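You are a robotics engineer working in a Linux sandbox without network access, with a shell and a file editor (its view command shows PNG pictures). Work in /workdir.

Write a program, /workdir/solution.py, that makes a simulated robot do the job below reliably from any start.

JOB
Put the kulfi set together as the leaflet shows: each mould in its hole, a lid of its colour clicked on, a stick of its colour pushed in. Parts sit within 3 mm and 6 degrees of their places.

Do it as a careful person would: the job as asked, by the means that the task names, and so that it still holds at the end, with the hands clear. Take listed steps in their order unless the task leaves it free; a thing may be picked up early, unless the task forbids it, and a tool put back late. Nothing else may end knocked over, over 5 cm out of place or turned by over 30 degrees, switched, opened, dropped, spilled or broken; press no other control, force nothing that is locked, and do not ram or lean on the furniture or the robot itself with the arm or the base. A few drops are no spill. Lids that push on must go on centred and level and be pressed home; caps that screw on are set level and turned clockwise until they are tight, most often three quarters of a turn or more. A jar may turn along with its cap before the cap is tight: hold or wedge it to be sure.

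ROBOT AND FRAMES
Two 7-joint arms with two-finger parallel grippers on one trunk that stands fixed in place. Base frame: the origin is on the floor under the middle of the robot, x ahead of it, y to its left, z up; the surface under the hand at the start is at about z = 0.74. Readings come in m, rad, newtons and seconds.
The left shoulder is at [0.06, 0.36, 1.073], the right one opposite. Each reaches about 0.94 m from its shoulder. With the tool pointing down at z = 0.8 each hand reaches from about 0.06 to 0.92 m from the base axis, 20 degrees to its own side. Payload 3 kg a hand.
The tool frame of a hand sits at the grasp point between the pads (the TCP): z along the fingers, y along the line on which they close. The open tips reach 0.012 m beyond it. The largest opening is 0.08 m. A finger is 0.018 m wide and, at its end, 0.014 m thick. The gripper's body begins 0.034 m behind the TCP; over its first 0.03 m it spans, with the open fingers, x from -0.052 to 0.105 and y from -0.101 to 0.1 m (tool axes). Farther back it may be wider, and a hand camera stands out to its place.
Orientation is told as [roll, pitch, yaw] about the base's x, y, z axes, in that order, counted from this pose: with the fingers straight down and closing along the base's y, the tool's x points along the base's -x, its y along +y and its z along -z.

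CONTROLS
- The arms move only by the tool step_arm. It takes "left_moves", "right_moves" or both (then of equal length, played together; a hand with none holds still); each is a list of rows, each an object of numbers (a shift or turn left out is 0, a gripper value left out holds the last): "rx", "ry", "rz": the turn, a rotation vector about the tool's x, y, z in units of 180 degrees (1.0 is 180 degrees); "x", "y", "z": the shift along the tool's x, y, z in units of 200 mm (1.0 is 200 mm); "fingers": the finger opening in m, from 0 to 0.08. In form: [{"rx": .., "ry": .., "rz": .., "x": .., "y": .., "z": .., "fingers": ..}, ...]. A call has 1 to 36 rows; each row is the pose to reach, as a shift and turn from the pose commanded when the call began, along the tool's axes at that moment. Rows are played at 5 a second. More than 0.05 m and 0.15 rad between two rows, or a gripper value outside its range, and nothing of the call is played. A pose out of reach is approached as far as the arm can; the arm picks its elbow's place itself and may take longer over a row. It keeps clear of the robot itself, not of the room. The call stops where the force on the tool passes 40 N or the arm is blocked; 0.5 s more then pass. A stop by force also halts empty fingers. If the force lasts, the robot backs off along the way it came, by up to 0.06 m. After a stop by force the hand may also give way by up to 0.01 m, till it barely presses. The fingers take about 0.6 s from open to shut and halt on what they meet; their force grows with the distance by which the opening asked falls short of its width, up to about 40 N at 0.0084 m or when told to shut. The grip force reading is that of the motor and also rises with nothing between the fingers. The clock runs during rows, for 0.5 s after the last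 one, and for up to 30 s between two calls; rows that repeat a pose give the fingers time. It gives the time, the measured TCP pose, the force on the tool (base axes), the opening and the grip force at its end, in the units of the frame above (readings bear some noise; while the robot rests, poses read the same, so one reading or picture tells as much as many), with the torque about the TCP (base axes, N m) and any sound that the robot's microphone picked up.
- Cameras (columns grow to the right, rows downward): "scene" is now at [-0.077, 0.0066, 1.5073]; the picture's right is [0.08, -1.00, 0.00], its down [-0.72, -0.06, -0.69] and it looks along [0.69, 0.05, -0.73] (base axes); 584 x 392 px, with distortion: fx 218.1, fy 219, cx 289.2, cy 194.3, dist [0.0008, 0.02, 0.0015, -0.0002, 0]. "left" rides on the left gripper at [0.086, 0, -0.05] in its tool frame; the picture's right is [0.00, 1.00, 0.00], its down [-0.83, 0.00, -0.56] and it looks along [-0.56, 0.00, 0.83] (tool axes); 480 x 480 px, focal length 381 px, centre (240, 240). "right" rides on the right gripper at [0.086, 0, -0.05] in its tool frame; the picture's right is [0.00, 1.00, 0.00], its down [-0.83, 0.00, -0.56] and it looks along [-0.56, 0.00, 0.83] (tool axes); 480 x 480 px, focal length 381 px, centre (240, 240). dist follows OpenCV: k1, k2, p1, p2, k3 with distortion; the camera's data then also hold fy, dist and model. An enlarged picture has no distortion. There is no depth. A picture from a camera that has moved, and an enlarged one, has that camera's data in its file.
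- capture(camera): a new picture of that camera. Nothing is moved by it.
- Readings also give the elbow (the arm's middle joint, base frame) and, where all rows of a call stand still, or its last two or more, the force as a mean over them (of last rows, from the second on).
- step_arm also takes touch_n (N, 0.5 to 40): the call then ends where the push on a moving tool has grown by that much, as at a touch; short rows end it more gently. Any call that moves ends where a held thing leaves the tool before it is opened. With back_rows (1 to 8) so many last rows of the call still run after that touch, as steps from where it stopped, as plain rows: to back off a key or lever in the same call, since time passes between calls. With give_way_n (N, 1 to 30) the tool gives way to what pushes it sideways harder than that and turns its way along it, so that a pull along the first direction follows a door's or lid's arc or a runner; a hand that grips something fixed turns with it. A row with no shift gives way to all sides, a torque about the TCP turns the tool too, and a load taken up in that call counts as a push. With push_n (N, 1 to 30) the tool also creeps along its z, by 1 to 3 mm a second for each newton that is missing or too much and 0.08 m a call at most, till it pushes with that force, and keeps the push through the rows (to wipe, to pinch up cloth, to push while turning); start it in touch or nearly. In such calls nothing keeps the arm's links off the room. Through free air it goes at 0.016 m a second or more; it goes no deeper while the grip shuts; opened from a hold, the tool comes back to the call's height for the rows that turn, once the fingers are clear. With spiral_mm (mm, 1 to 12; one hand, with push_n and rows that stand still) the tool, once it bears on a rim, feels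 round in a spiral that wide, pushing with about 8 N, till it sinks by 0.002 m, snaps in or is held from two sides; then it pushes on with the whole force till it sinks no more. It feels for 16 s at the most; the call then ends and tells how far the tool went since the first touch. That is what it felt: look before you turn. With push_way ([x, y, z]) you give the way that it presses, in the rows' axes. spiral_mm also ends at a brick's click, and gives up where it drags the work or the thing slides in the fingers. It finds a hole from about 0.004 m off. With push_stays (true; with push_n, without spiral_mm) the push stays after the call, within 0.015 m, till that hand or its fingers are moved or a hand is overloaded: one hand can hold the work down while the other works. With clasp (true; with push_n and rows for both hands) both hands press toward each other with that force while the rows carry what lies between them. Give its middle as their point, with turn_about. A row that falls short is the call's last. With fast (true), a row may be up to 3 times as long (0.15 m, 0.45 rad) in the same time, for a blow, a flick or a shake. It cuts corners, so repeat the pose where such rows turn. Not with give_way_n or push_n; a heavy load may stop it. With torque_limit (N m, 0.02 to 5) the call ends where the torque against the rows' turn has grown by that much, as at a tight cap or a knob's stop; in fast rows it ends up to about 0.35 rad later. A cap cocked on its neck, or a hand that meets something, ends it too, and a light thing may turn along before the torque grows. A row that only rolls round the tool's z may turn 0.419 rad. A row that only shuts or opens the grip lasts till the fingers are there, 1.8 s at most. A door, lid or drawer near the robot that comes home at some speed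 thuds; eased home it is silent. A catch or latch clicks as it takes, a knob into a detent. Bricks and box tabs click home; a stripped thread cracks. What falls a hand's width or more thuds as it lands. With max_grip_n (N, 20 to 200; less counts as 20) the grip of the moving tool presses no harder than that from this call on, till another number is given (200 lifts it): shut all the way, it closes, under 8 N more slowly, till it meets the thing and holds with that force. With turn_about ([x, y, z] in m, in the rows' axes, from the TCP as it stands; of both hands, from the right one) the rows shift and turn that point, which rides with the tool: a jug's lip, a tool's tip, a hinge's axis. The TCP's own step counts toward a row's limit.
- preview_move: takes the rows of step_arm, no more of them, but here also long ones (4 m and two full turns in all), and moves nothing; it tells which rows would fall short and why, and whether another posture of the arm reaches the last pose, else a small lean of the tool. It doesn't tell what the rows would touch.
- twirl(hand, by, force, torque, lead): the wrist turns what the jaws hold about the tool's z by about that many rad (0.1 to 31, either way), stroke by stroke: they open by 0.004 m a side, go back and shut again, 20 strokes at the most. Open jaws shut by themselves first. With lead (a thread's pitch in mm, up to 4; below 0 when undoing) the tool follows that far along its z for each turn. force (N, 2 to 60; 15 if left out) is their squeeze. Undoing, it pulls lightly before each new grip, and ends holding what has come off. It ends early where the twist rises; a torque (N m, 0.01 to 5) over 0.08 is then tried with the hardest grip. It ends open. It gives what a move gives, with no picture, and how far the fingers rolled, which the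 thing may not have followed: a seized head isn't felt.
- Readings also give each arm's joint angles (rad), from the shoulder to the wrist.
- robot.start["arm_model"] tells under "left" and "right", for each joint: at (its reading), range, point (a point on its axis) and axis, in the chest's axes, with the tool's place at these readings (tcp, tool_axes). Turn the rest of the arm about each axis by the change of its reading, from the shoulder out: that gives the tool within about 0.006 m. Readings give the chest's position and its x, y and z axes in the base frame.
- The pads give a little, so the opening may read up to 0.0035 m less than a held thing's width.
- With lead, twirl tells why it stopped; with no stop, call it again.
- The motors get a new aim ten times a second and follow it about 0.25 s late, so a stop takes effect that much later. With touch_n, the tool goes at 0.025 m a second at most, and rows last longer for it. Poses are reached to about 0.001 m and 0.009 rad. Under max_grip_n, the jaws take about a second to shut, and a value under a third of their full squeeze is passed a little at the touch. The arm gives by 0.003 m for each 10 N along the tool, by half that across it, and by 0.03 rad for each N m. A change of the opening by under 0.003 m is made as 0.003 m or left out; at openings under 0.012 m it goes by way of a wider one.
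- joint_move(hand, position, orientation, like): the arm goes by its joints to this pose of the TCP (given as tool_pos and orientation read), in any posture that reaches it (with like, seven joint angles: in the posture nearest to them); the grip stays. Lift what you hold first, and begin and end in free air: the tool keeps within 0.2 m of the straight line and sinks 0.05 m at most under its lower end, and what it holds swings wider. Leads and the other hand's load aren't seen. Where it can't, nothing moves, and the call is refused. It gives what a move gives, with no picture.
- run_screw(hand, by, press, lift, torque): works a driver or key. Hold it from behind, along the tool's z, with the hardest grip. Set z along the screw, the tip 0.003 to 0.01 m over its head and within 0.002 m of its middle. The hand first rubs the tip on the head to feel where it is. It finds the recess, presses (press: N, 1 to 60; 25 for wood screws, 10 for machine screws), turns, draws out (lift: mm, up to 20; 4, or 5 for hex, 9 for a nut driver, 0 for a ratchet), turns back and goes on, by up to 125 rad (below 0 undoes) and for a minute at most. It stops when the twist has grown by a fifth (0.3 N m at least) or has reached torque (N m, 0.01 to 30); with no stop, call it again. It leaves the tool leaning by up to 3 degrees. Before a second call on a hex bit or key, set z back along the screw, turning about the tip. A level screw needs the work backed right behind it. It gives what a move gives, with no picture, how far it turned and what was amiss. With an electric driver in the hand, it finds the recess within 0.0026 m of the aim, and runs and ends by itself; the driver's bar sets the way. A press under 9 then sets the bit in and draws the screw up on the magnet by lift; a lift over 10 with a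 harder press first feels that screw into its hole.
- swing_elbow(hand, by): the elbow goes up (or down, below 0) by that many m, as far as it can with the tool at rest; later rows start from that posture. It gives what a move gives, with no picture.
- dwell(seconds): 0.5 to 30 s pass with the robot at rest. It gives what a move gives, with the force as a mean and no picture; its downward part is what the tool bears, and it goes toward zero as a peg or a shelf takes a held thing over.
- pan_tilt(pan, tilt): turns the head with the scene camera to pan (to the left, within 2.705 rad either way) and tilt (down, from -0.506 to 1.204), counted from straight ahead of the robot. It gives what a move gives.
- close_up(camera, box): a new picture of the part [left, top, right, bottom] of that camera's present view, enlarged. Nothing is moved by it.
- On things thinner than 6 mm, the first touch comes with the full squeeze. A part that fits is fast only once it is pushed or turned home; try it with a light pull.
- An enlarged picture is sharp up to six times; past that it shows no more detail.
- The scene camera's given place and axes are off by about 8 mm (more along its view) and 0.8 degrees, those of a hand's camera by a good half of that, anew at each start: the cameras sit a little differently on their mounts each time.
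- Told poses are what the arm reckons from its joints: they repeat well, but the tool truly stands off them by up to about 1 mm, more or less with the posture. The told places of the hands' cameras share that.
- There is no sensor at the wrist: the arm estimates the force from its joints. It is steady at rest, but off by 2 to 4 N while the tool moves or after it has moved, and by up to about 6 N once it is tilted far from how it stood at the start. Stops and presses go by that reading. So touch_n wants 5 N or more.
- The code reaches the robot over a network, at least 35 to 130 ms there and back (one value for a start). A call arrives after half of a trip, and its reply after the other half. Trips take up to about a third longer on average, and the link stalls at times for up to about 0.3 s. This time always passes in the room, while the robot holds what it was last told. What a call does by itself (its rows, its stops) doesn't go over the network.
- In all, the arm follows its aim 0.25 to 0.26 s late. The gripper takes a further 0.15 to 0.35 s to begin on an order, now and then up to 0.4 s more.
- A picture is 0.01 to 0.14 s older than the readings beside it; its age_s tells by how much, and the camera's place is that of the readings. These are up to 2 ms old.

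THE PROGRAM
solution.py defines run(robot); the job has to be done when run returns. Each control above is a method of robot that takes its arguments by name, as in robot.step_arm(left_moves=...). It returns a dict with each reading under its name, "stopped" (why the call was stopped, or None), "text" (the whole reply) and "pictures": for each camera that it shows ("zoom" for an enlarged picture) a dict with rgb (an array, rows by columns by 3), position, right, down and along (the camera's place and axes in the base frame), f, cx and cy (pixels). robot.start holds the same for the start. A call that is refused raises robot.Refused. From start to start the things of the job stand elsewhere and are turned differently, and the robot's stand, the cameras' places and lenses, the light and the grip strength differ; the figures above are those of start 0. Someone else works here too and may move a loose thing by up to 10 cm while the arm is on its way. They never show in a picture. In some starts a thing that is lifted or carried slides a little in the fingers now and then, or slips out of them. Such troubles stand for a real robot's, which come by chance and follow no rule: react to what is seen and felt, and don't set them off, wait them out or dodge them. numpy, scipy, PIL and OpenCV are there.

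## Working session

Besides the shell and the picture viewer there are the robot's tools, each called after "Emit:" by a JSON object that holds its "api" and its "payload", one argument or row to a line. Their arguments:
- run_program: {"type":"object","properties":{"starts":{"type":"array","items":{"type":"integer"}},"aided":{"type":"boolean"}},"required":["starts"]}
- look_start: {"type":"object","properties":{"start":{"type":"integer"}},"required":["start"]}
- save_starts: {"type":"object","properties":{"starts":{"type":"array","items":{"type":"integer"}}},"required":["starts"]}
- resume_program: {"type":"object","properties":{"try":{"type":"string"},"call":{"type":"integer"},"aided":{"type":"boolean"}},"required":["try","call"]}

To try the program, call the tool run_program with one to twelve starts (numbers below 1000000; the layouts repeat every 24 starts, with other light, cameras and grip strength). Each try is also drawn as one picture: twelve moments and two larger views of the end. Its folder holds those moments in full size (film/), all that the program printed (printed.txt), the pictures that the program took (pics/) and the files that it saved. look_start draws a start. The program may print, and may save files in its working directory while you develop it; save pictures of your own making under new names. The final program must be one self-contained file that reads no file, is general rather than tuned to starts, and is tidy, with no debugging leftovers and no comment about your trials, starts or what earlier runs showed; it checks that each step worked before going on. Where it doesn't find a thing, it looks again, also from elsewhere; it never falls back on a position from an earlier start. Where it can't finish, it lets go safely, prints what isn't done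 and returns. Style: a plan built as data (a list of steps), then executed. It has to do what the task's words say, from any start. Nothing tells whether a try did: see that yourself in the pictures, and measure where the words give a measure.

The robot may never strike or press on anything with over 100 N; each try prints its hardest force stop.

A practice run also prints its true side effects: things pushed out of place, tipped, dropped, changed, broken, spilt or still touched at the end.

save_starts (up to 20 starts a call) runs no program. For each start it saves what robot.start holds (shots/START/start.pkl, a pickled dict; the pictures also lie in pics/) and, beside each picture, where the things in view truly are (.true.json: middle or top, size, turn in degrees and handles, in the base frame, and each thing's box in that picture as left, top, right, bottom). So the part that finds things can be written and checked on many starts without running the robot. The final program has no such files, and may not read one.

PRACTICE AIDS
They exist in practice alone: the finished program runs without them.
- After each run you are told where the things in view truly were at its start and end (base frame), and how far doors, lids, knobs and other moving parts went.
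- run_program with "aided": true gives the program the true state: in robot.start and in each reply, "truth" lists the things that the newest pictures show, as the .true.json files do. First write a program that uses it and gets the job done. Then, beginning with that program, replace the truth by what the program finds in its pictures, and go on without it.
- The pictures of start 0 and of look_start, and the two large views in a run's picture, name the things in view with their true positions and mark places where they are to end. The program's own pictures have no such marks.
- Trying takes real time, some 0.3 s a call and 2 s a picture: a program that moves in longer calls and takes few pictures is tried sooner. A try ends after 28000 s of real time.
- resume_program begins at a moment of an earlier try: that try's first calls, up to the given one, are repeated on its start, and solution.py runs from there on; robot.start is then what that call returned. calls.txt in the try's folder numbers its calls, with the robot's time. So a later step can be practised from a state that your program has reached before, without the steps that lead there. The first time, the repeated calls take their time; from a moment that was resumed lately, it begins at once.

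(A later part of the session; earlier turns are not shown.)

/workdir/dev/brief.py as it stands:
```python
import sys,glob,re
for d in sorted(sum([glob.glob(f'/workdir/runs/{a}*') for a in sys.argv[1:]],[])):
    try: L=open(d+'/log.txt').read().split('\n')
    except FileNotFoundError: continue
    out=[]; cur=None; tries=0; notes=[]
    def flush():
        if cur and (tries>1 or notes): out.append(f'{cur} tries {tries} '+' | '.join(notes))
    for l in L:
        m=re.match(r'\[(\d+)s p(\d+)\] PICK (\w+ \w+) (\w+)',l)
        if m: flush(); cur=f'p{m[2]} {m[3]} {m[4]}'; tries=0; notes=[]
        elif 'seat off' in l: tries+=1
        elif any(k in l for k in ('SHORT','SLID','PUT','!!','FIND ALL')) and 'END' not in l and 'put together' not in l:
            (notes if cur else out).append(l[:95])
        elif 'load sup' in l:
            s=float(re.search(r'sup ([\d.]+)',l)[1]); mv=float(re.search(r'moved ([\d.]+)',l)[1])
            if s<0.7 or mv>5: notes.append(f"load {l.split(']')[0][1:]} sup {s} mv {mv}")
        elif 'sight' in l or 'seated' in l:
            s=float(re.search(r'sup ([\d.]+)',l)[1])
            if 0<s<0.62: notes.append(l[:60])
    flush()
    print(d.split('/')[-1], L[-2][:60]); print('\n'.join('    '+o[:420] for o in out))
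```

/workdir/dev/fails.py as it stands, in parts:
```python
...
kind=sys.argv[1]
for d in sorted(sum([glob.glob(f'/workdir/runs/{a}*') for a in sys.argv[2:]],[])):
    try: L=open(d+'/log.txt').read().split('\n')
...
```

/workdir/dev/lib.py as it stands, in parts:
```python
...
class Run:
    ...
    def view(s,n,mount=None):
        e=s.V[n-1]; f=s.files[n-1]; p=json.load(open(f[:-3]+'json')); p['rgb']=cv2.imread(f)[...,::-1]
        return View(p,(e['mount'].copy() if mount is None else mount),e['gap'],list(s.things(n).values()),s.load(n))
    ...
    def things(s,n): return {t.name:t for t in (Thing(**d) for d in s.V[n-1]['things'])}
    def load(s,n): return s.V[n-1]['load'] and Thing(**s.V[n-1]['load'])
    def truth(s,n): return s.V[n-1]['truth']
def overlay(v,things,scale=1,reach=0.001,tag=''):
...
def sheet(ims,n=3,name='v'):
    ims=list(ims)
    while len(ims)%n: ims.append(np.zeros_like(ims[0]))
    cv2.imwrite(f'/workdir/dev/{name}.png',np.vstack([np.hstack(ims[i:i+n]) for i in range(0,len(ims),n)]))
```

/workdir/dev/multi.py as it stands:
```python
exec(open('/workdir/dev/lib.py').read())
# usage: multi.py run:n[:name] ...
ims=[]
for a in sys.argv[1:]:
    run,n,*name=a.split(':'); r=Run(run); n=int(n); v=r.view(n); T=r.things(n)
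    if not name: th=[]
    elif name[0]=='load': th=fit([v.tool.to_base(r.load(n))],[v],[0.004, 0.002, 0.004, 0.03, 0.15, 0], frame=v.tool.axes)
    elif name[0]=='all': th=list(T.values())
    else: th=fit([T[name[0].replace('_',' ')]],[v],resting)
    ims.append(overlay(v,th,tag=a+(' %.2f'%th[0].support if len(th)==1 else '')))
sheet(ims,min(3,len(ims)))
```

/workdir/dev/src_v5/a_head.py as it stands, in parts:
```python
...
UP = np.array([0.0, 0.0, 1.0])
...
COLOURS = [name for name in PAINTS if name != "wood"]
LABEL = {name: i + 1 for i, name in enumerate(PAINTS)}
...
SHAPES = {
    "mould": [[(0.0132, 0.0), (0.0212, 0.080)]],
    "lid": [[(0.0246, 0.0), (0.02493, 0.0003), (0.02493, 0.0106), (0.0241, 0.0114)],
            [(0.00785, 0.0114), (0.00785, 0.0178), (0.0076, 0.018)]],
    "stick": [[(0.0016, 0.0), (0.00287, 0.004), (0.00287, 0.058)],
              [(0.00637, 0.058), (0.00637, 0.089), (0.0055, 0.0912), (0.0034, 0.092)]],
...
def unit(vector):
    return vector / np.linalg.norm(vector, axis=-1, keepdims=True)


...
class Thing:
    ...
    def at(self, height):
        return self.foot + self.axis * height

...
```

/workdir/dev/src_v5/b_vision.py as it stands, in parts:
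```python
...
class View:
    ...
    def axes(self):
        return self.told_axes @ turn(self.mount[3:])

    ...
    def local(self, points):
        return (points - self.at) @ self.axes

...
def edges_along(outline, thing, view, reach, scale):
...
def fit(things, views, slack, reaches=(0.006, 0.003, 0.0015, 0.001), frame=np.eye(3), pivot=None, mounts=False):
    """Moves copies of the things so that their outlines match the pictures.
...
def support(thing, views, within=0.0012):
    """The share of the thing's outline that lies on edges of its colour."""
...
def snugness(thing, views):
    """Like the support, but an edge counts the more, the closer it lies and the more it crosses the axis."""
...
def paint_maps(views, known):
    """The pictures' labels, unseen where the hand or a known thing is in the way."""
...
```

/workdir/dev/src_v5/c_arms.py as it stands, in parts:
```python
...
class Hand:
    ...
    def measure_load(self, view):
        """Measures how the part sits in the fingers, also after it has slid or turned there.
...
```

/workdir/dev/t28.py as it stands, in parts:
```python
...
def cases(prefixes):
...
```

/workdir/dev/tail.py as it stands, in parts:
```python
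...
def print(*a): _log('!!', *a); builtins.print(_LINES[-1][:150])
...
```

```bash
cd /workdir && sed -n 1,75p runs/023_start21/log.txt | cut -c1-220; python3 dev/brief.py 023
```

```text
[4s p0]    unwind right [0.131, -0.777, -0.569, 2.531, -0.4, 1.323, -0.192]
[68s p18]    unwind right [-2.517, 1.127, 2.29, 2.487, -0.754, 1.593, 0.152]
[92s p24] FIND ALL
[92s p24]    found; weak [('wood rack', 0.68)] missing [] home 0
[92s p24] LEARNT ['red', 'yellow', 'green', 'blue', 'pink', 'purple'] [[-3.9, 2.4, -9.5, -6.9, 6.4, -1.0], [5.3, -2.3, 3.2, 0.3, -3.8, -3.5]]
[92s p24]    sup [0.99, 0.68, 0.0, 0.95, 0.97, 0.87, 0.96, 0.91, 0.96, 0.97, 0.95, 0.97, 0.97, 0.96, 0.96, 0.91, 0.86, 0.82, 0.93, 0.83, 0.85]
[92s p24] STAND [827.9 118.4 740. ] -6 shift [-150. -180.    0.] twist 80 ['red lid', 'yellow lid', 'green lid', 'pink lid']
[92s p24] PICK red lid left cost 0.77 w 50 at [ 648.5 -183.1  754.6] lean 178 yaw -70 tilt 30
[106s p25] !! draw the stand into reach: the red lid lies the other way up
[106s p25] STAND [827.9 118.4 740. ] -6 shift [-150. -180.    0.] twist 80 ['red lid', 'yellow lid', 'green lid', 'pink lid']
[106s p25] PICK red lid right cost 0.00 w 50 at [ 648.  -185.1  740. ] lean 0 yaw 60 tilt -0
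[118s p26]    sight red lid sup 0.95 shift [0.4 2.2 1.6] err[1.4 0.2 1.6]
[122s p27]    sight red lid sup 0.88 shift [-0.   0.2  0.1] err[1.4 0.3 1.7]
[124s p28]    sight red lid sup 0.95 shift [-0.1 -0.  -0.1] err[1.3 0.3 1.6]
[128s p29]    load sup 0.94 moved 0.5 foot [ 0.5  0.2 12.3] axis [ 0.1 -0.1] err[1.2 0.7 1.5]
[128s p29]  PUT cost 1.00 [ 681.5 -420.   740. ] lean 0 yaw 40 tilt -0
[133s p29]    stop stopped in row 10 (right hand): the held thing left the tool; the commanded pose is now the measured one None heard thud z 0.8687 F [0.4, -0.1, 1.0] gap 0.0
[133s p29] !! draw the stand into reach: the red lid slipped out of the fingers
[172s p41] FIND ALL
[172s p41]    found; weak [] missing [] home 0
[172s p41] STAND [828.  118.3 740. ] -6 shift [-150. -180.    0.] twist 80 ['yellow lid', 'green lid', 'pink lid']
[172s p41] PICK yellow lid right cost 2.41 w 50 at [678.2 -84.3 754.1] lean 178 yaw 140 tilt -50
[185s p42] !! draw the stand into reach: the yellow lid lies the other way up
[224s p54] FIND ALL
[224s p54]    found; weak [('wood rack', 0.67)] missing [] home 0
[224s p54] STAND [827.4 118.6 740. ] -6 shift [-150. -180.    0.] twist 80 ['yellow lid', 'green lid', 'pink lid']
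[224s p54] PICK yellow lid right cost 0.00 w 50 at [678.8 -84.9 740. ] lean 0 yaw 70 tilt -0
[236s p55]    sight yellow lid sup 0.93 shift [-1.4  0.6  1.7] err[ 1.5 -0.2  1.7]
[240s p56]    sight yellow lid sup 0.87 shift [-0.2  0.1  0.3] err[ 1.3 -0.1  1.9]
[243s p57]    sight yellow lid sup 0.95 shift [ 0.3 -0.  -0.4] err[ 1.6 -0.2  1.5]
[246s p58]    load sup 0.92 moved 0.6 foot [ 0.9  0.2 11.6] axis [-0.5 -0.2] err[0.6 0.2 1.2]
[246s p58]  PUT cost 1.00 [ 701.5 -300.   740. ] lean 0 yaw 50 tilt 1
[251s p59]    load sup 0.92 moved 0.1 foot [ 0.9  0.2 11.7] axis [-0.4 -0.3] err[ 1.2 -0.   1.1]
[258s p59]    stop stopped in row 4 (right hand): the force on the tool passed its limit at 40 N (the readings are from after the stop); the commanded pose is now the measured one 7.0 heard None z 0.7527 F [0.4, 0.2, 1.1
[261s p60]    sight yellow lid sup 0.94 shift [-0.   0.5  1.8] err[0.5 0.5 1.8]
[261s p60] STAND [827.4 118.6 740. ] -6 shift [-150. -180.    0.] twist 80 ['green lid', 'pink lid']
[261s p60] PICK green lid right cost 0.00 w 50 at [642.  13. 740.] lean 0 yaw 80 tilt -0
[267s p61]    sight green lid sup 0.95 shift [-1.   0.6  1.7] err[ 1.1 -0.4  1.7]
[271s p62]    sight green lid sup 0.88 shift [0.2 0.  0.1] err[ 1.2 -0.4  1.8]
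[273s p63]    sight green lid sup 0.95 shift [-0.1 -0.4 -0.1] err[ 1.1 -0.7  1.6]
[277s p64]    load sup 0.93 moved 0.4 foot [-0.   0.1 12.2] axis [-0.1 -0.1] err[1.5 0.5 1.8]
[277s p64]  PUT cost 1.00 [ 621.5 -240.   740. ] lean 0 yaw 60 tilt 0
[282s p65]    load sup 0.93 moved 0.1 foot [ 0.   0.2 12.1] axis [-0.1 -0.2] err[1.  0.8 1.4]
[290s p65]    stop touch 7.0 heard None z 0.7525 F [-0.3, -1.1, 0.8] gap 0.0484
[292s p66]    sight green lid sup 0.95 shift [ 0.1 -0.4  1.6] err[0.6 0.6 1.6]
[292s p66] STAND [827.4 118.6 740. ] -6 shift [-150. -180.    0.] twist 80 ['pink lid']
[292s p66] PICK pink lid right cost 0.38 w 50 at [815.9 -32.9 740. ] lean 0 yaw 50 tilt 20
[297s p67]    sight pink lid sup 0.87 shift [-2.1  0.7  1.6] 
[302s p68]    sight pink lid sup 0.95 shift [ 0.4  0.1 -0.1] 
[304s p69]    sight pink lid sup 0.96 shift [ 0.2  0.2 -0.1] 
[307s p70]    load sup 0.94 moved 0.3 foot [ 4.5  0.2 14.4] axis [-20.2  -0.2] 
[307s p70]  PUT cost 1.26 [ 621.5 -340.   740. ] lean 0 yaw 50 tilt 21
[313s p71]    load sup 0.94 moved 0.1 foot [ 4.5  0.1 14.4] axis [-20.   -0.1] 
[322s p71]    stop touch 7.0 heard None z 0.7555 F [-0.6, -0.7, 1.3] gap 0.049
[324s p72]    sight pink lid sup 0.89 shift [-0.4  0.8  1.5] 
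[324s p72] STAND [827.4 118.6 740. ] -6 shift [-150. -180.    0.] twist 80 []
[338s p73]    sight white stand sup 0.94 shift [-1.1 -0.6 -0.2] err[ 0.3 -1.  -0.2]
[343s p74]    sight white stand sup 0.77 shift [ 0.  -0.1 -0.2] err[ 0.4 -1.1 -0.4]
[352s p74]    stop touch 7.0 heard None z 0.7906 F [-0.4, 0.3, -2.0] gap 0.0342
[355s p75]    sight white stand sup 0.94 shift [ 0.5  0.4 -0.2] err[-0.2 -1.4 -0.2]
[355s p75] PICK green mould left cost 0.06 w 42 at [678.1 508.8 740. ] lean 0 yaw -30 tilt 10
[361s p76]    sight green mould sup 0.87 shift [ 0.2  0.2 -0.3] err[ 0.3 -1.  -0.3]
[365s p77]    sight green mould sup 0.97 shift [-0.2 -0.   0.2] err[ 0.1 -1.  -0.1]
[367s p78]    sight green mould sup 0.97 shift [ 0.3  0.3 -0.3] err[ 0.3 -0.8 -0.3]
[371s p79]    load sup 0.96 moved 0.4 foot [13.4 -0.6 70.7] axis [-10.2   0.2] err[ 0.7 -1.3 -0.4]
[371s p79]  INSERT cost 0.07 [ 692.5 -137.3  748. ] yaw -50 tilt 10
[377s p80]    load sup 0.96 moved 0.2 foot [13.6 -0.7 70.8] axis [-10.4   0.2] err[ 0.4 -1.5  0. ]
[377s p80]    seat off [-0.   0.   0.1] 
[386s p81]    stop touch 7.0 heard None z 0.8202 F [-1.3, 1.2, 0.0] gap 0.0386
[386s p81]    servo hover [-0.4 -0.8  0.1] end [-0.   0.1]
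[388s p81]    stop touch 10 heard None z 0.8202 F [-1.0, 1.1, -0.1] gap 0.0386
[390s p82]    seated sup 0.96 [ 0.2  0.6 -0.2] lean 0.2
[390s p82] PICK yellow mould left cost 0.02 w 42 at [786.1 294.4 740. ] lean 0 yaw -50 tilt 5
[395s p83]    sight yellow mould sup 0.95 shift [-0.5 -0.6 -0.1] err[ 0.6 -1.2 -0.1]
[398s p84]    sight yellow mould sup 0.97 shift [-0.3  0.   0.1] err[ 0.3 -1.2 -0. ]
023_start20 [865s p191] !! END cpu 93 home 18
    [88s p24] FIND ALL
    p24 yellow lid right tries 0 [121s p28]  PUT cost 1.07 [ 577.8 -300.   740. ] lean 0 yaw 50 tilt 11
    p40 yellow mould left tries 0 [202s p41] !! fit the yellow mould: the yellow mould is not where it was | [240s p53] FIND ALL
    p165 blue stick left tries 0 [764s p166] !! fit the blue stick: the blue stick is not where it was | [802s p178] FIND ALL
023_start21 [1036s p221] !! END cpu 112 home 18
    [92s p24] FIND ALL
    p24 red lid left tries 0 [106s p25] !! draw the stand into reach: the red lid lies the other way up
    p25 red lid right tries 0 [128s p29]  PUT cost 1.00 [ 681.5 -420.   740. ] lean 0 yaw 40 tilt -0 | [133s p29] !! draw the stand into reach: the red lid slipped out of the fingers | [172s p41] FIND ALL
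    p41 yellow lid right tries 0 [185s p42] !! draw the stand into reach: the yellow lid lies the other way up | [224s p54] FIND ALL
    p54 yellow lid right tries 0 [246s p58]  PUT cost 1.00 [ 701.5 -300.   740. ] lean 0 yaw 50 tilt 1
    p60 green lid right tries 0 [277s p64]  PUT cost 1.00 [ 621.5 -240.   740. ] lean 0 yaw 60 tilt 0
    p66 pink lid right tries 0 [307s p70]  PUT cost 1.26 [ 621.5 -340.   740. ] lean 0 yaw 50 tilt 21
    p103 pink mould left tries 1 load 502s p107 sup 0.92 mv 6.0 | load 507s p108 sup 0.73 mv 10.7 | [507s p108] !! fit the pink mould: something has come near the seat of the pink mould | [553s p120] FIND ALL
```

```bash
cd /workdir && grep -n -A28 "PICK pink mould" runs/023_start21/log.txt | cut -c1-200; cat dev/t29.py; cat dev/t34.py; python3 dev/multi.py 023_start21:107:load 023_start21:108:load 023_start21:121:load 023_start21:25:all 023_start21:42:all 023_start21:26:all
```

```text
109:[487s p103] PICK pink mould left cost 0.49 w 42 at [908.2 415.6 740. ] lean 0 yaw 0 tilt 25
110-[492s p104]    sight pink mould sup 0.96 shift [-1.  -1.  -0.2] err[ 0.2 -1.4 -0.2]
111-[496s p105]    sight pink mould sup 0.97 shift [ 0.3 -0.2 -0.1] err[ 0.5 -1.6 -0.3]
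112-[498s p106]    sight pink mould sup 0.93 shift [-3.5  0.2 -0.3] err[-3.  -1.4 -0.6]
113-[502s p107]    load sup 0.92 moved 6.0 foot [25.8  0.1 69.4] axis [-20.1  -0.3] err[-0.1 -1.  -1.9]
114-[502s p107]  INSERT cost 0.26 [644.3 -50.6 748. ] yaw -60 tilt 21
115-[507s p108]    load sup 0.73 moved 10.7 foot [34.4 -1.  75.8] axis [-24.2  -0.5] err[-2.7  1.8  0.3]
116-[507s p108] !! fit the pink mould: something has come near the seat of the pink mould
117-[553s p120] FIND ALL
118-[553s p120]    found; weak [('wood rack', 0.69), ('green stick', 0.62)] missing [] home 4
119-[553s p121]    load sup 0.93 moved 4.0 foot [31.4 -0.3 78.2] axis [-24.5  -0.1] err[ 0.7 -1.5 -1.2]
120-[553s p121]  INSERT cost 0.39 [646.1 -50.5 748. ] yaw -70 tilt 25
121-[560s p121]    unwind right [-1.058, -0.71, 0.407, 2.548, 0.276, 1.272, -0.824]
122-[566s p122]    load sup 0.93 moved 0.2 foot [31.5 -0.4 78.1] axis [-24.6  -0.1] err[ 0.7 -1.2 -0.6]
123-[566s p122]    seat off [ 0.   0.  -0.2] 
124-[575s p123]    stop touch 7.0 heard None z 0.8317 F [-0.3, 0.2, -0.3] gap 0.0383
125-[575s p123]    servo hover [0.4 0.1 0.4] end [ 0.3 -0.4]
126-[576s p123]    stop touch 10 heard None z 0.8317 F [-0.1, 0.1, 0.2] gap 0.0383
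127-[579s p124]    seated sup 0.95 [0.2 0.6 0.2] lean 0.2
128-[579s p124] PICK blue mould left cost 0.26 w 42 at [888.9 277.6 740. ] lean 0 yaw -10 tilt 20
129-[583s p125]    sight blue mould sup 0.96 shift [-0.9 -1.3  0.2] err[ 0.  -1.7  0.2]
130-[587s p126]    sight blue mould sup 0.97 shift [ 0.   0.1 -0.7] err[ 0.  -1.6 -0.5]
131-[589s p127]    sight blue mould sup 0.90 shift [-2.7  0.2  0.3] err[-2.7 -1.4 -0.2]
132-[593s p128]    load sup 0.72 moved 3.9 foot [21.2 -0.5 70.7] axis [-16.6  -0.6] err[-0.2 -1.6 -1.4]
133-[593s p128]  INSERT cost 0.21 [663.3  17.  748. ] yaw -150 tilt 17
134-[600s p129]    load sup 0.75 moved 0.1 foot [21.2 -0.4 70.8] axis [-16.5  -0.5] err[ 1.7 -0.7 -1.4]
135-[600s p129]    seat off [ 0. -0.  0.] 
136-[609s p130]    stop touch 7.0 heard None z 0.8220 F [0.3, -0.2, 0.6] gap 0.0386
137-[609s p130]    servo hover [ 0.4  0.1 -0.7] end [0.4 0.4]
exec(open('/workdir/dev/lib.py').read())
class FH: held=Hand.held
ims=[]
for a in sys.argv[1:]:
    run,n=a.split(':'); r=Run(run); n=int(n); h=FH(); h.load=r.load(n-1)
    for m in (n-1,n):
        v=r.view(m); h.pose=v.tool; old=h.load; v.held=h.held; Hand.measure_load(h,v); s=h.held
        im=overlay(v,[s],2)[0:(420 if s.kind=="lid" else 700),240:720].copy()
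        P,nn,o,ok=find_edges(s,v,0.001)
        for p in (v.project(P)+nn*o[:,None])[ok]:
            q=(479-p+0.5)*2-0.5-[240,0]; cv2.circle(im,tuple(np.int32(np.round(q))),1,(0,255,255),-1)
        cv2.putText(im,f'{run}:{m} {s.support:.2f} ax {np.degrees(h.load.axis[0]):.0f} x {h.load.foot[0]*1e3:.1f} z {h.load.foot[2]*1e3:.1f}',(5,410),0,0.6,(0,255,255),1); ims.append(im)
sheet(ims,4)
exec(open('/workdir/dev/lib.py').read())
r=Run('022_start20'); V=[r.view(n) for n in range(131,143)]; T=r.things(143); b=T.pop('blue lid')
for v in V: v.scene=list(T.values())
p=find_upright(('lid','blue'),V,paint_maps(V,list(T.values()))); print(p.middle,p.lean,p.support)
for t in fit([b,set_on_table(b.posed(b.middle,-UP))],V,resting): print('  ',t.lean,t.support,snugness(t,V))
for n in (143,144,145):
    v=r.view(n); print(n,[(round(t.lean,1),t.support.round(2),snugness(t,[v]).round(2)) for t in fit([b,set_on_table(b.posed(b.middle,-UP))],[v],close_by)])
# margins on upright lids
M=[];N=[]
for d in sorted(glob.glob('/workdir/runs/021*')):
    r=Run(os.path.basename(d)); n0=23 if 'start15' not in d and 'start16' not in d else 45
    V=[r.view(n,r.V[n0]['mount'] if r.V[n-1]['side']==r.V[n0]['side'] else r.mounts()[r.V[n-1]['side']]) for n in range(1,11)]; T=r.things(n0)
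    for v in V: v.scene=list(T.values())
    for t in T.values():
        if t.kind=='lid': a,b=fit([t,set_on_table(t.posed(t.middle,-UP))],V,resting); M.append(snugness(a,V)-snugness(b,V))
    for n in range(n0,len(r.V)-3):
        if not r.load(n+2) and r.load(n+3) and r.load(n+3).kind=='lid':
            for m in (n,n+1,n+2):
                v=r.view(m); t=r.things(m)[r.load(n+3).name]
                a,b=fit([t,set_on_table(t.posed(t.middle,-UP))],[v],close_by); N.append(snugness(a,[v])-snugness(b,[v]))
print(np.sort(M)[:10],np.sort(N)[:10],len(M),len(N))
```

View /workdir/dev/v.png

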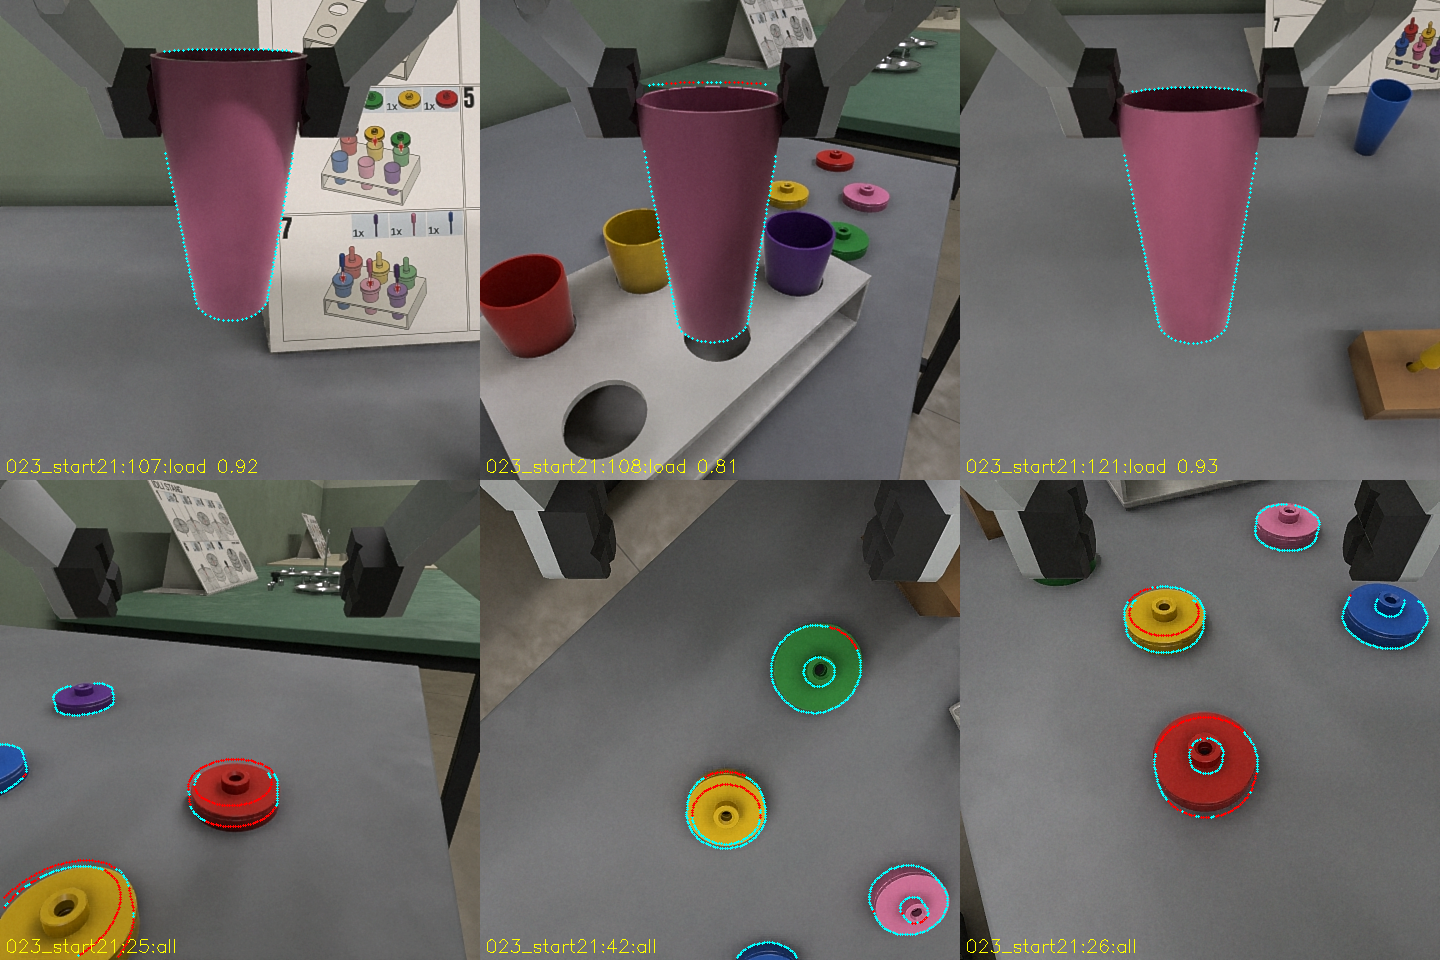

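```bash
cd /workdir && cat > /tmp/t.py <<'EOF'
exec(open('/workdir/dev/lib.py').read())
r=Run('023_start21'); ims=[]
for n,name in ((106,'pink mould'),(127,'blue mould')):
    v=r.view(n); t=r.things(n)[name]; s=fit([t],[v],close_by)[0]
    print(t.foot*1e3,(s.foot-t.foot)*1e3,snugness(t,[v]),snugness(s,[v]),support(t,[v]),s.support)
    for reaches in ((0.003,0.0015,0.001),(0.002,0.0015,0.001,0.001)):
        s2=fit([t],[v],close_by,reaches)[0]; print('  ',(s2.foot-t.foot)*1e3,snugness(s2,[v]))
    ims+= [overlay(v,[t],2,tag='prior')[:720,120:840],overlay(v,[s],2,tag='fit')[:720,120:840]]
v=r.view(108); h=type('H',(),dict(held=Hand.held))(); h.load=r.load(108); h.pose=v.tool; Hand.measure_load(h,v)
labels=paint_maps([v],v.scene)[0]; stray=np.isin(labels,[LABEL[c] for c in COLOURS])
im=overlay(v,[],1); im[stray[::-1,::-1]]=(0,255,0); ims.append(cv2.resize(im,(720,720)))
sheet(ims,3)
EOF
python3 /tmp/t.py
```

```text
[907.5  414.44 739.73] [-3.45  0.21 -0.31] 0.28919107430011043 0.7495410300274185 0.7818181818181819 0.9345238095238095
   [-3.42  0.21 -0.31] 0.7495395371550373
   [-3.49  0.21 -0.31] 0.7483619954710924
[888.02 276.38 739.5 ] [-2.68  0.21  0.26] 0.590878551767103 0.7302067791753323 0.9176470588235294 0.9
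   [-2.67  0.2   0.26] 0.730009199866125
   [-2.69  0.2   0.26] 0.7286381174500061
```

View /workdir/dev/v.png

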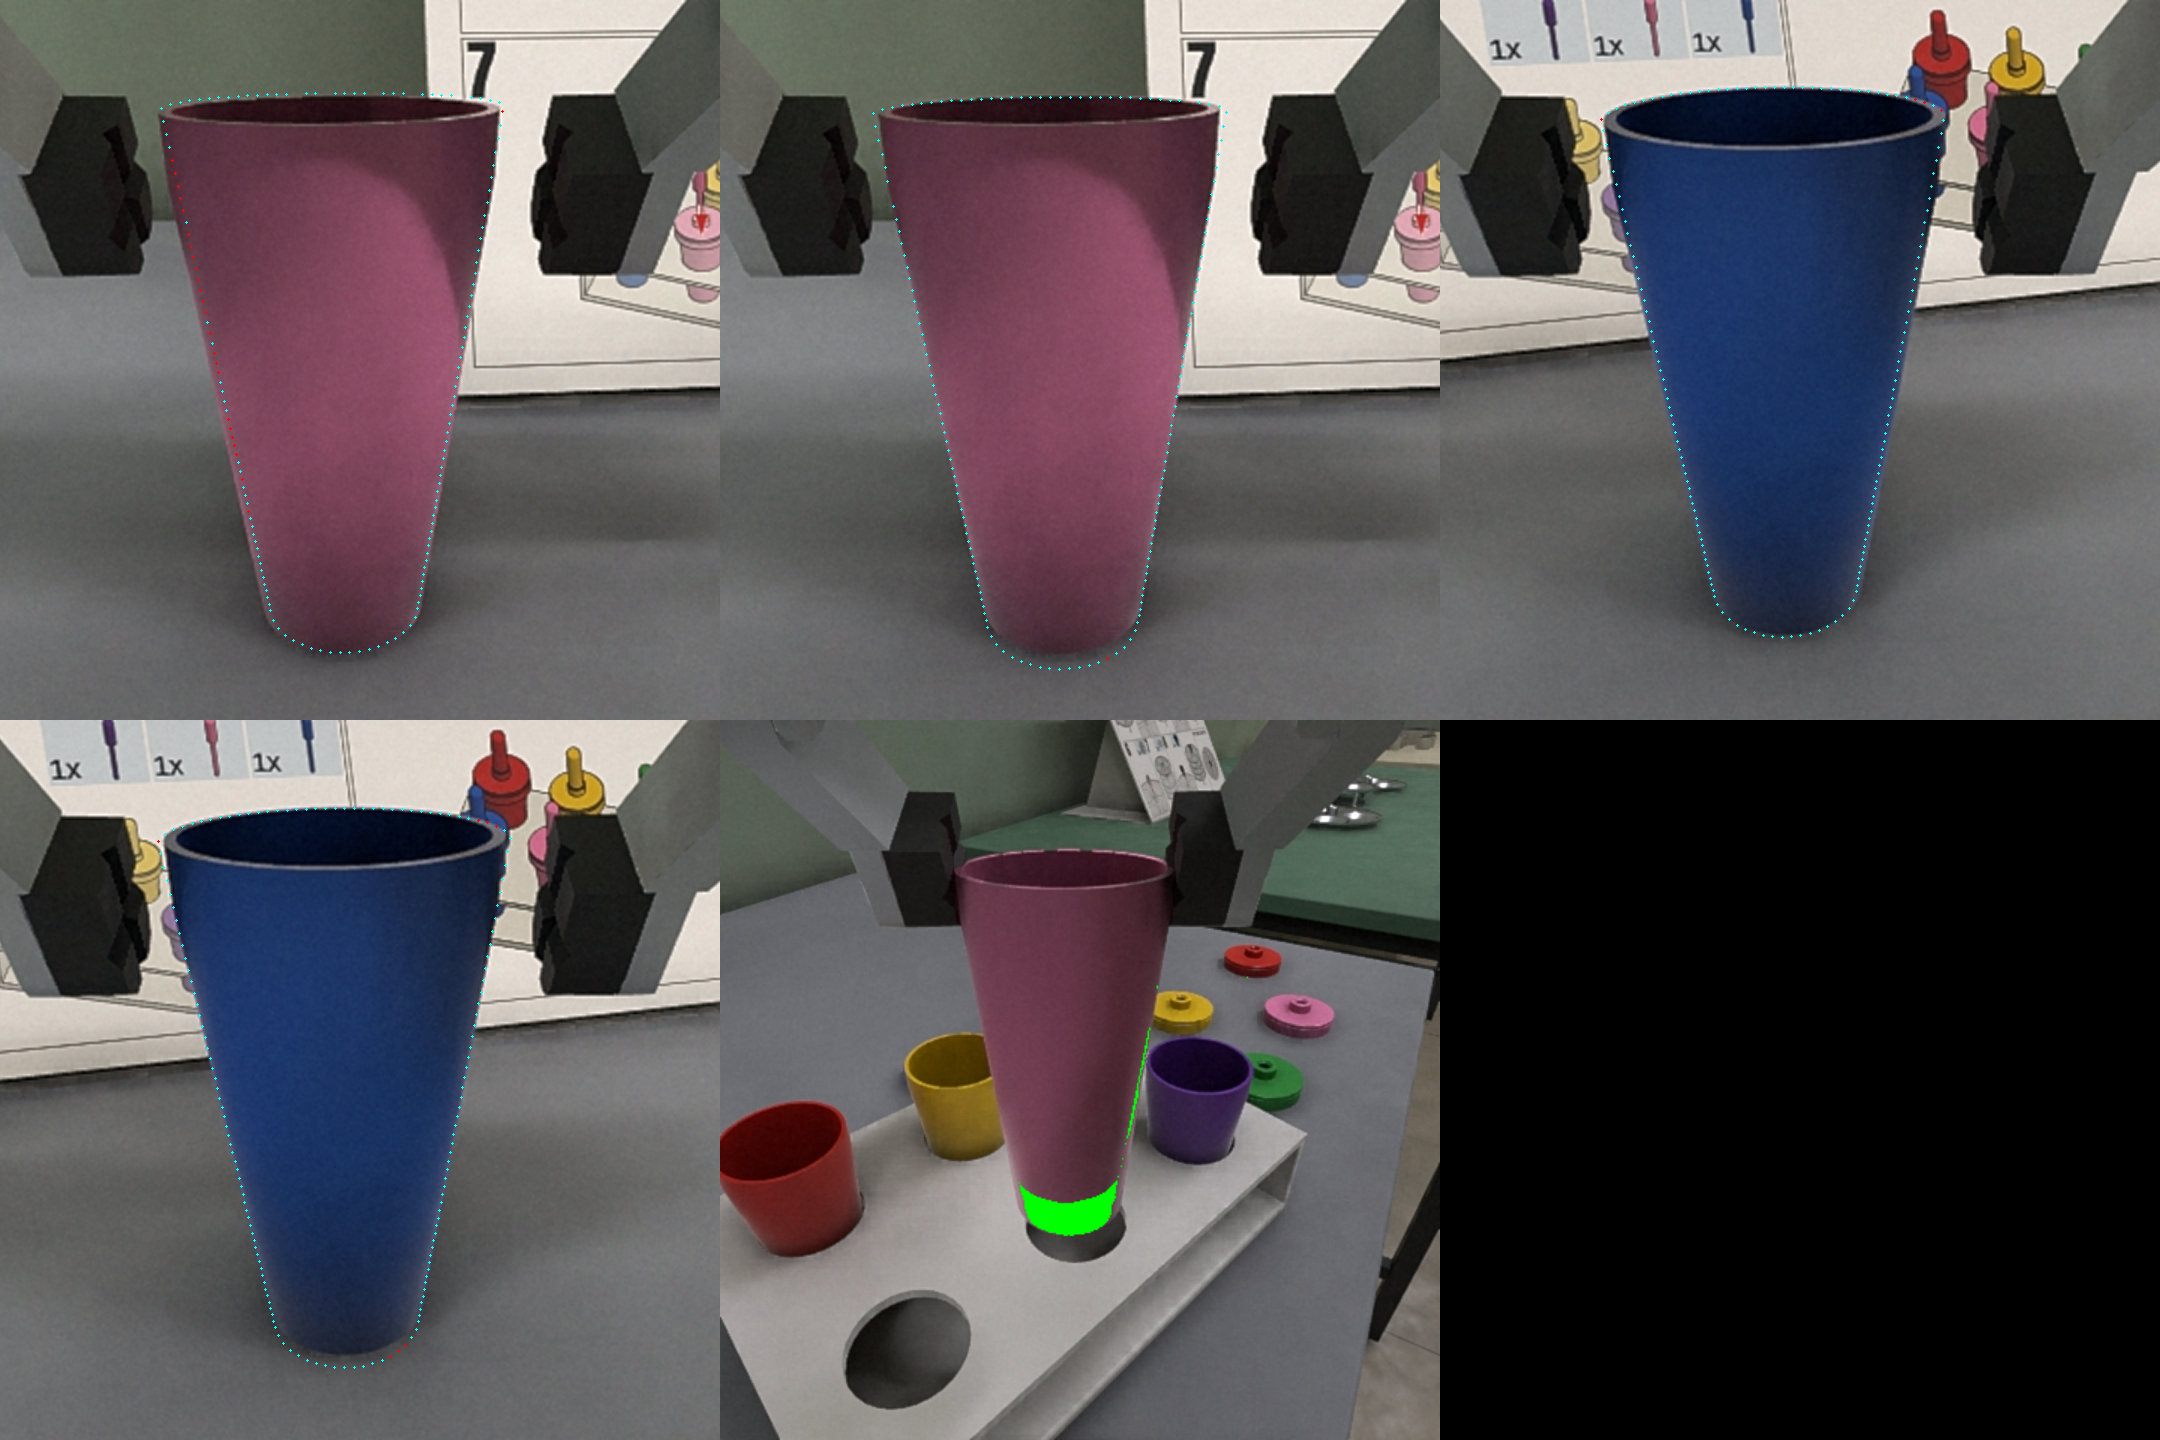

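```bash
cd /workdir && cat > dev/t37.py <<'EOF'
exec(open('/workdir/dev/lib.py').read())
rows=[]; sh=[]
for d in sorted(sum([glob.glob(f'/workdir/runs/{a}*') for a in sys.argv[1:]],[])):
    r=Run(os.path.basename(d))
    for n in range(20,len(r.V)-3):
        L=r.load(n+3)
        if not r.load(n+2) and L and L.kind=='mould':
            try: t0=r.things(n)[L.name]
            except KeyError: continue
            if t0.lean>0.1: continue
            a=fit([t0],[r.view(n)],close_by)[0]; b=fit([a],[r.view(n+1)],close_by)[0]
            v=r.view(n+2); c=fit([b],[v],close_by)[0]
            tilt=np.degrees(np.arcsin(-v.tool.axes[2,0]))
            fw=unit((b.foot-v.at)*[1,1,0]); tr=r.truth(n+2).get(L.name)
            sh.append((tilt,(b.foot-a.foot)@fw*1e3,(c.foot-b.foot)@fw*1e3,(c.foot-b.foot)[2]*1e3,(b.middle-tr['centre'])@fw*1e3 if tr else np.nan))
            P,N,o,ok=edges_along(part_outline,b,v,0.001,v.f/v.local(b.middle)[2])
            h=(P-b.foot)@b.axis; mm=o*v.local(P)[:,2]/v.f*1e3
            prof=[]
            for lo in np.arange(0.002,0.078,0.008):
                s=[mm[ok&(h>lo)&(h<lo+0.008)&(N[:,0]*k>0.9)] for k in (1,-1)]
                prof.append(np.mean([np.median(x) for x in s]) if all(len(x) for x in s) else np.nan)
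            bot=mm[ok&(h<1e-4)&(np.abs(N[:,1])>0.8)]
            rows.append(prof+[np.median(bot) if len(bot) else np.nan])
rows=np.array(rows); sh=np.array(sh); print(len(rows))
print('radius excess by height',np.nanmedian(rows,0),'\n',np.nanstd(rows,0))
for lo,hi in ((-60,-8),(-8,3),(3,12),(12,18),(18,60)):
    k=(sh[:,0]>lo)&(sh[:,0]<=hi)
    if k.any(): print(lo,hi,k.sum(),np.nanmean(sh[k],0),np.nanstd(sh[k],0),np.nanmedian(rows[k],0))
EOF
python3 dev/t37.py 021 022 023
```

```text
91
radius excess by height [ 0.66  0.65  0.6   0.47  0.46  0.5   0.54  0.57  0.64 -0.04  0.06] 
 [0.15 0.18 0.23 0.2  0.13 0.11 0.14 0.13 0.07 0.16 0.23]
-60 -8 2 [-35.1    0.02   0.42  -0.03  -1.7 ] [0.13 0.07 0.14 0.06 0.07] [  nan   nan   nan   nan   nan   nan   nan   nan   nan -0.01  0.5 ]
-8 3 66 [ 0.02 -0.24 -1.11  0.51 -0.43] [0.15 0.22 1.04 0.66 0.8 ] [ 0.66  0.66  0.62  0.48  0.44  0.5   0.54  0.56  0.64 -0.06  0.1 ]
3 12 16 [ 7.2  -0.02 -1.33  0.39 -0.32] [2.47 0.24 1.1  0.58 1.16] [0.66 0.6  0.42 0.43 0.46 0.51 0.56 0.6  0.67 0.04 0.04]
12 18 3 [14.99  0.1  -2.8   1.47 -0.05] [0.06 0.22 1.32 2.46 0.76] [ 0.56  0.57  0.33  0.39  0.3   0.42  0.53  0.56  0.58  0.04 -0.29]
18 60 4 [23.82 -0.03 -3.12  1.16  0.2 ] [2.03 0.28 0.61 2.19 0.65] [ 0.35  0.32  0.34  0.4   0.55  0.57  0.58  0.57  0.58  0.23 -0.13]/workdir/dev/t37.py:28: RuntimeWarning: All-NaN slice encountered
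  if k.any(): print(lo,hi,k.sum(),np.nanmean(sh[k],0),np.nanstd(sh[k],0),np.nanmedian(rows[k],0))
```

```bash
cd /workdir && cat dev/t28.py; cat dev/t31.py; cat dev/t22.py; ls dev
```

```text
# replay of the lid line-up (pick picture, look picture) against the truth
exec(open('/workdir/dev/lib.py').read())
np.set_printoptions(precision=1)
class FH: held=Hand.held
def cases(prefixes):
    for d in sorted(sum([glob.glob(f'/workdir/runs/{p}*') for p in prefixes],[])):
        name=os.path.basename(d); r=Run(name); done=set()
        for n in range(3,len(r.V)-1):
            L=r.load(n)
            if not L or L.kind!='lid' or r.load(n-1) or not r.load(n+1): continue
            T=r.things(n+1); m=T.get(L.colour+' mould')
            v=r.view(n+1)
            if m is None or m.foot[2]<0.745 or length((m.foot-v.held.foot)[:2])>0.08: continue
            yield name,n,r,L,m,r.view(n),v
def evaluate(case):
    name,n,r,L,m,u,v=case
    h=FH(); h.load=L; loads=[]
    for w in (u,v):
        h.pose=w.tool; w.held=h.held
        try: Hand.measure_load(h,w)
        except Trouble: return None
        loads.append(h.load)
    seen=SEAT(m,v)
    tr=r.truth(n+1); a=tr.get(L.name); b=tr.get(m.name)
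    hd=unit(-v.tool.axes[:,0]*[1,1,0]); F=np.array([hd,np.cross(UP,hd),UP])
    nan=np.full(3,np.nan)
    ea=F@(h.held.middle-a['centre'])*1e3 if a else nan
    tb=np.array(b['centre'])+[0,0,0.04] if b else None
    eb=F@(seen.at(0.08)-tb)*1e3 if b else nan
    return dict(name=f'{name}:{n+1}',col=L.colour,sup=(h.load.support,seen.support),lid=ea,seat=eb,rel=ea-eb,jump=length(loads[1].foot-loads[0].foot)*1e3,lean=np.degrees(h.held.lean),dz=(seen.foot-m.foot)[2]*1e3,yaw=np.degrees(bearing(hd)))
SEAT=lambda m,v: fit([m],[v],close_by)[0]
def report(R,verbose=True):
    R=[e for e in R if e]
    for e in R:
        if verbose and (min(e['sup'])<0.75 or np.nanmax(np.r_[np.abs(e['rel'][:2]),0])>1.0 or e['jump']>1.0 or abs(e['dz'])>2.2):
            print(e['name'],e['col'],'sup %.2f %.2f'%e['sup'],'lid',e['lid'],'seat',e['seat'],'rel',e['rel'],'jump %.1f lean %.1f dz %.1f yaw %.0f'%(e['jump'],e['lean'],e['dz'],e['yaw']))
    np.set_printoptions(precision=2)
    for k in('lid','seat','rel'): X=np.array([e[k] for e in R]); print(k,np.sum(np.isfinite(X[:,0])),np.nanmean(X,0),np.nanstd(X,0))
    print('n',len(R),'jump rms %.2f'%np.sqrt(np.mean([e['jump']**2 for e in R])),'lean rms %.2f'%np.sqrt(np.mean([e['lean']**2 for e in R])))
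    np.set_printoptions(precision=1)
if __name__=='__main__':
    C=list(cases(sys.argv[1:]))
    print('WITH'); report([evaluate(c) for c in C])
    sys.exit()
    def inner_outline(lid,view): return np.zeros((0,3)),np.zeros((0,2))
    print('WITHOUT'); report([evaluate(c) for c in C])
# recovery of measure_load from simulated slides/turns
exec(open('/workdir/dev/lib.py').read())
np.set_printoptions(precision=1)
class FH: held=Hand.held
kind=sys.argv[1]; rng=np.random.default_rng(0); E=[]; S=[]; J=[]
for d in sorted(sum([glob.glob(f'/workdir/runs/{p}*') for p in sys.argv[2:]],[])):
    name=os.path.basename(d); r=Run(name)
    for n in range(3,len(r.V)-1):
        L=r.load(n)
        if not L or L.kind!=kind or r.load(n-1) or not r.load(n+1): continue
        h=FH(); h.load=L; loads=[L]
        try:
            for m in (n,n+1):
                v=r.view(m); h.pose=v.tool; v.held=h.held; Hand.measure_load(h,v); loads.append(h.load)
        except Trouble: print(name,m,'FAIL plain'); continue
        ref=h.held; S.append(snugness(ref,[v])); j=[length(b.foot-a.foot)*1e3 for a,b in zip(loads,loads[1:])]; J.append(j)
        if j[1]>1.5 or j[0]>(4 if kind=="stick" else 2): print(name,m,L.name,'jumps',np.array(j),'snug %.2f'%S[-1])
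        if rng.random()<0.5: continue
        across=v.tool.axes[:,1]; piv=(v.tool.at-ref.foot)@ref.axis
        ang=rng.uniform(-0.25,0.25)*(rng.random()<0.6); sl=rng.uniform(0,0.009)*(rng.random()<0.7)
        axes=turn(across*ang)@ref.axes
        p=replace(ref,foot=ref.at(piv)+UP*sl-piv*axes[:,2],axes=axes); h.load=v.tool.to_tool(p); v.held=h.held
        try: Hand.measure_load(h,v); e=(h.held.foot-ref.foot)*1e3
        except Trouble: e=np.full(3,99.)
        E.append(e)
        if length(e[:2])>(1.0 if kind!='mould' else 2.5): print(name,m,L.name,'slide %.1f turn %.0f'%(sl*1e3,np.degrees(ang)),'err',e,'snug %.2f vs %.2f'%(snugness(h.held,[v]),S[-1]))
print(kind,len(E),'median',np.median(np.abs(E),0),'snug pct',np.percentile(S,[2,10,50,90])*100,'jump rms',np.sqrt(np.mean(np.square(J),0)))
exec(open('/workdir/dev/lib.py').read())
ims=[]
for a in sys.argv[1:]:
    run,n=a.split(':'); r=Run(run); n=int(n); v=r.view(n); T=r.things(n); L=r.load(n)
    b=T[L.colour+(' mould' if L.kind=='lid' else ' lid')]
    s=fit([b],[v],close_by)[0]; K=4
    im=overlay(v,[s],K,tag='')
    P,nn,o,ok=find_edges(s,v,0.001)
    for p in (v.project(P)+nn*o[:,None])[ok]:
        q=(479-p+0.5)*K-0.5; cv2.circle(im,tuple(np.int32(np.round(q))),1,(0,255,255),-1)
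    c=(479-v.project(s.at(HEIGHT[s.kind]-0.01)))*K; x=int(np.clip(c[0]-280,0,480*K-560)); y=int(np.clip(c[1]-280,0,480*K-560))
    im=im[y:y+560,x:x+560].copy(); cv2.putText(im,a+' %.2f snug %.2f dz %.1f'%(s.support,snugness(s,[v]),(s.foot-b.foot)[2]*1e3),(5,550),0,0.6,(0,255,255),1); ims.append(im)
sheet(ims,3)
a1.py
brief.py
build.sh
common.py
ed.py
fails.py
lib.py
m.png
m0.png
m1.png
m2.png
m3.png
m4.png
m5.png
mont.py
mont2.py
multi.py
sheet.py
show.py
src_v2
src_v3
src_v4
src_v5
t1.py
t10.py
t11.py
t12.py
t13.py
t14.py
t15.py
t16.py
t17.py
t18.py
t19.py
t2.py
t20.py
t21.py
t22.py
t23.py
t24.py
t25.py
t26.py
t27.py
t28.py
t29.py
t3.py
t30.py
t31.py
t32.py
t33.py
t34.py
t35.py
t36.py
t37.py
t4.py
t5.py
t6.py
t7.py
t8.py
t9.py
tail.py
truth.txt
v.png
```

```bash
cd /workdir && cat > dev/t38.py <<'EOF'
import sys
args=sys.argv[1:]; __name__='x'
exec(open('/workdir/dev/t28.py').read())
C=list(cases(args)); print(len(C))
def seats(tag):
    E=[]
    for name,n,r,L,m,u,v in C:
        s=fit([m],[v],close_by)[0]; b=r.truth(n+1).get(m.name)
        hd=unit(-v.tool.axes[:,0]*[1,1,0]); F=np.array([hd,np.cross(UP,hd),UP])
        E.append(np.r_[F@(s.at(0.08)-np.array(b['centre'])-[0,0,.04])*1e3 if b else [np.nan]*3, F@(s.foot-m.foot)*1e3, snugness(s,[v])])
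    E=np.array(E); np.set_printoptions(precision=2); print(tag,np.nanmean(E,0),np.nanstd(E,0)); return E
A=seats('old')
for a,b,c in((0.0138,0.0217,0.0212),(0.0138,0.0216,0.0212),(0.0138,0.0217,0.0214)):
    SHAPES['mould']=[[(0.0132,0.0),(a,0.0006),(b,0.0793),(c,0.080)]]
    B=seats((a,b,c)); print('   diff',np.nanmean(B-A,0),np.nanstd(B-A,0))
EOF
python3 dev/t38.py 021 022 023
```

```text
90
old [ 0.03 -0.07  0.27  0.26  0.16  0.27  0.93] [0.74 0.7  0.49 1.1  1.25 0.49 0.02]
(0.0138, 0.0217, 0.0212) [ 0.19 -0.07  0.01  0.42  0.16  0.01  0.91] [0.74 0.7  0.61 1.12 1.25 0.61 0.03]
   diff [ 0.16 -0.   -0.26  0.16 -0.   -0.26 -0.02] [0.09 0.02 0.28 0.09 0.02 0.28 0.04]
(0.0138, 0.0216, 0.0212) [ 0.17 -0.07  0.06  0.4   0.16  0.06  0.92] [0.74 0.7  0.58 1.11 1.25 0.58 0.02]
   diff [ 0.14 -0.   -0.22  0.14 -0.   -0.22 -0.01] [0.08 0.02 0.21 0.08 0.02 0.21 0.03]
(0.0138, 0.0217, 0.0214) [ 0.31 -0.07 -0.21  0.54  0.16 -0.21  0.89] [0.75 0.7  0.58 1.12 1.25 0.58 0.03]
   diff [ 0.28 -0.   -0.48  0.28 -0.   -0.48 -0.04] [0.12 0.02 0.24 0.12 0.02 0.24 0.04]
```

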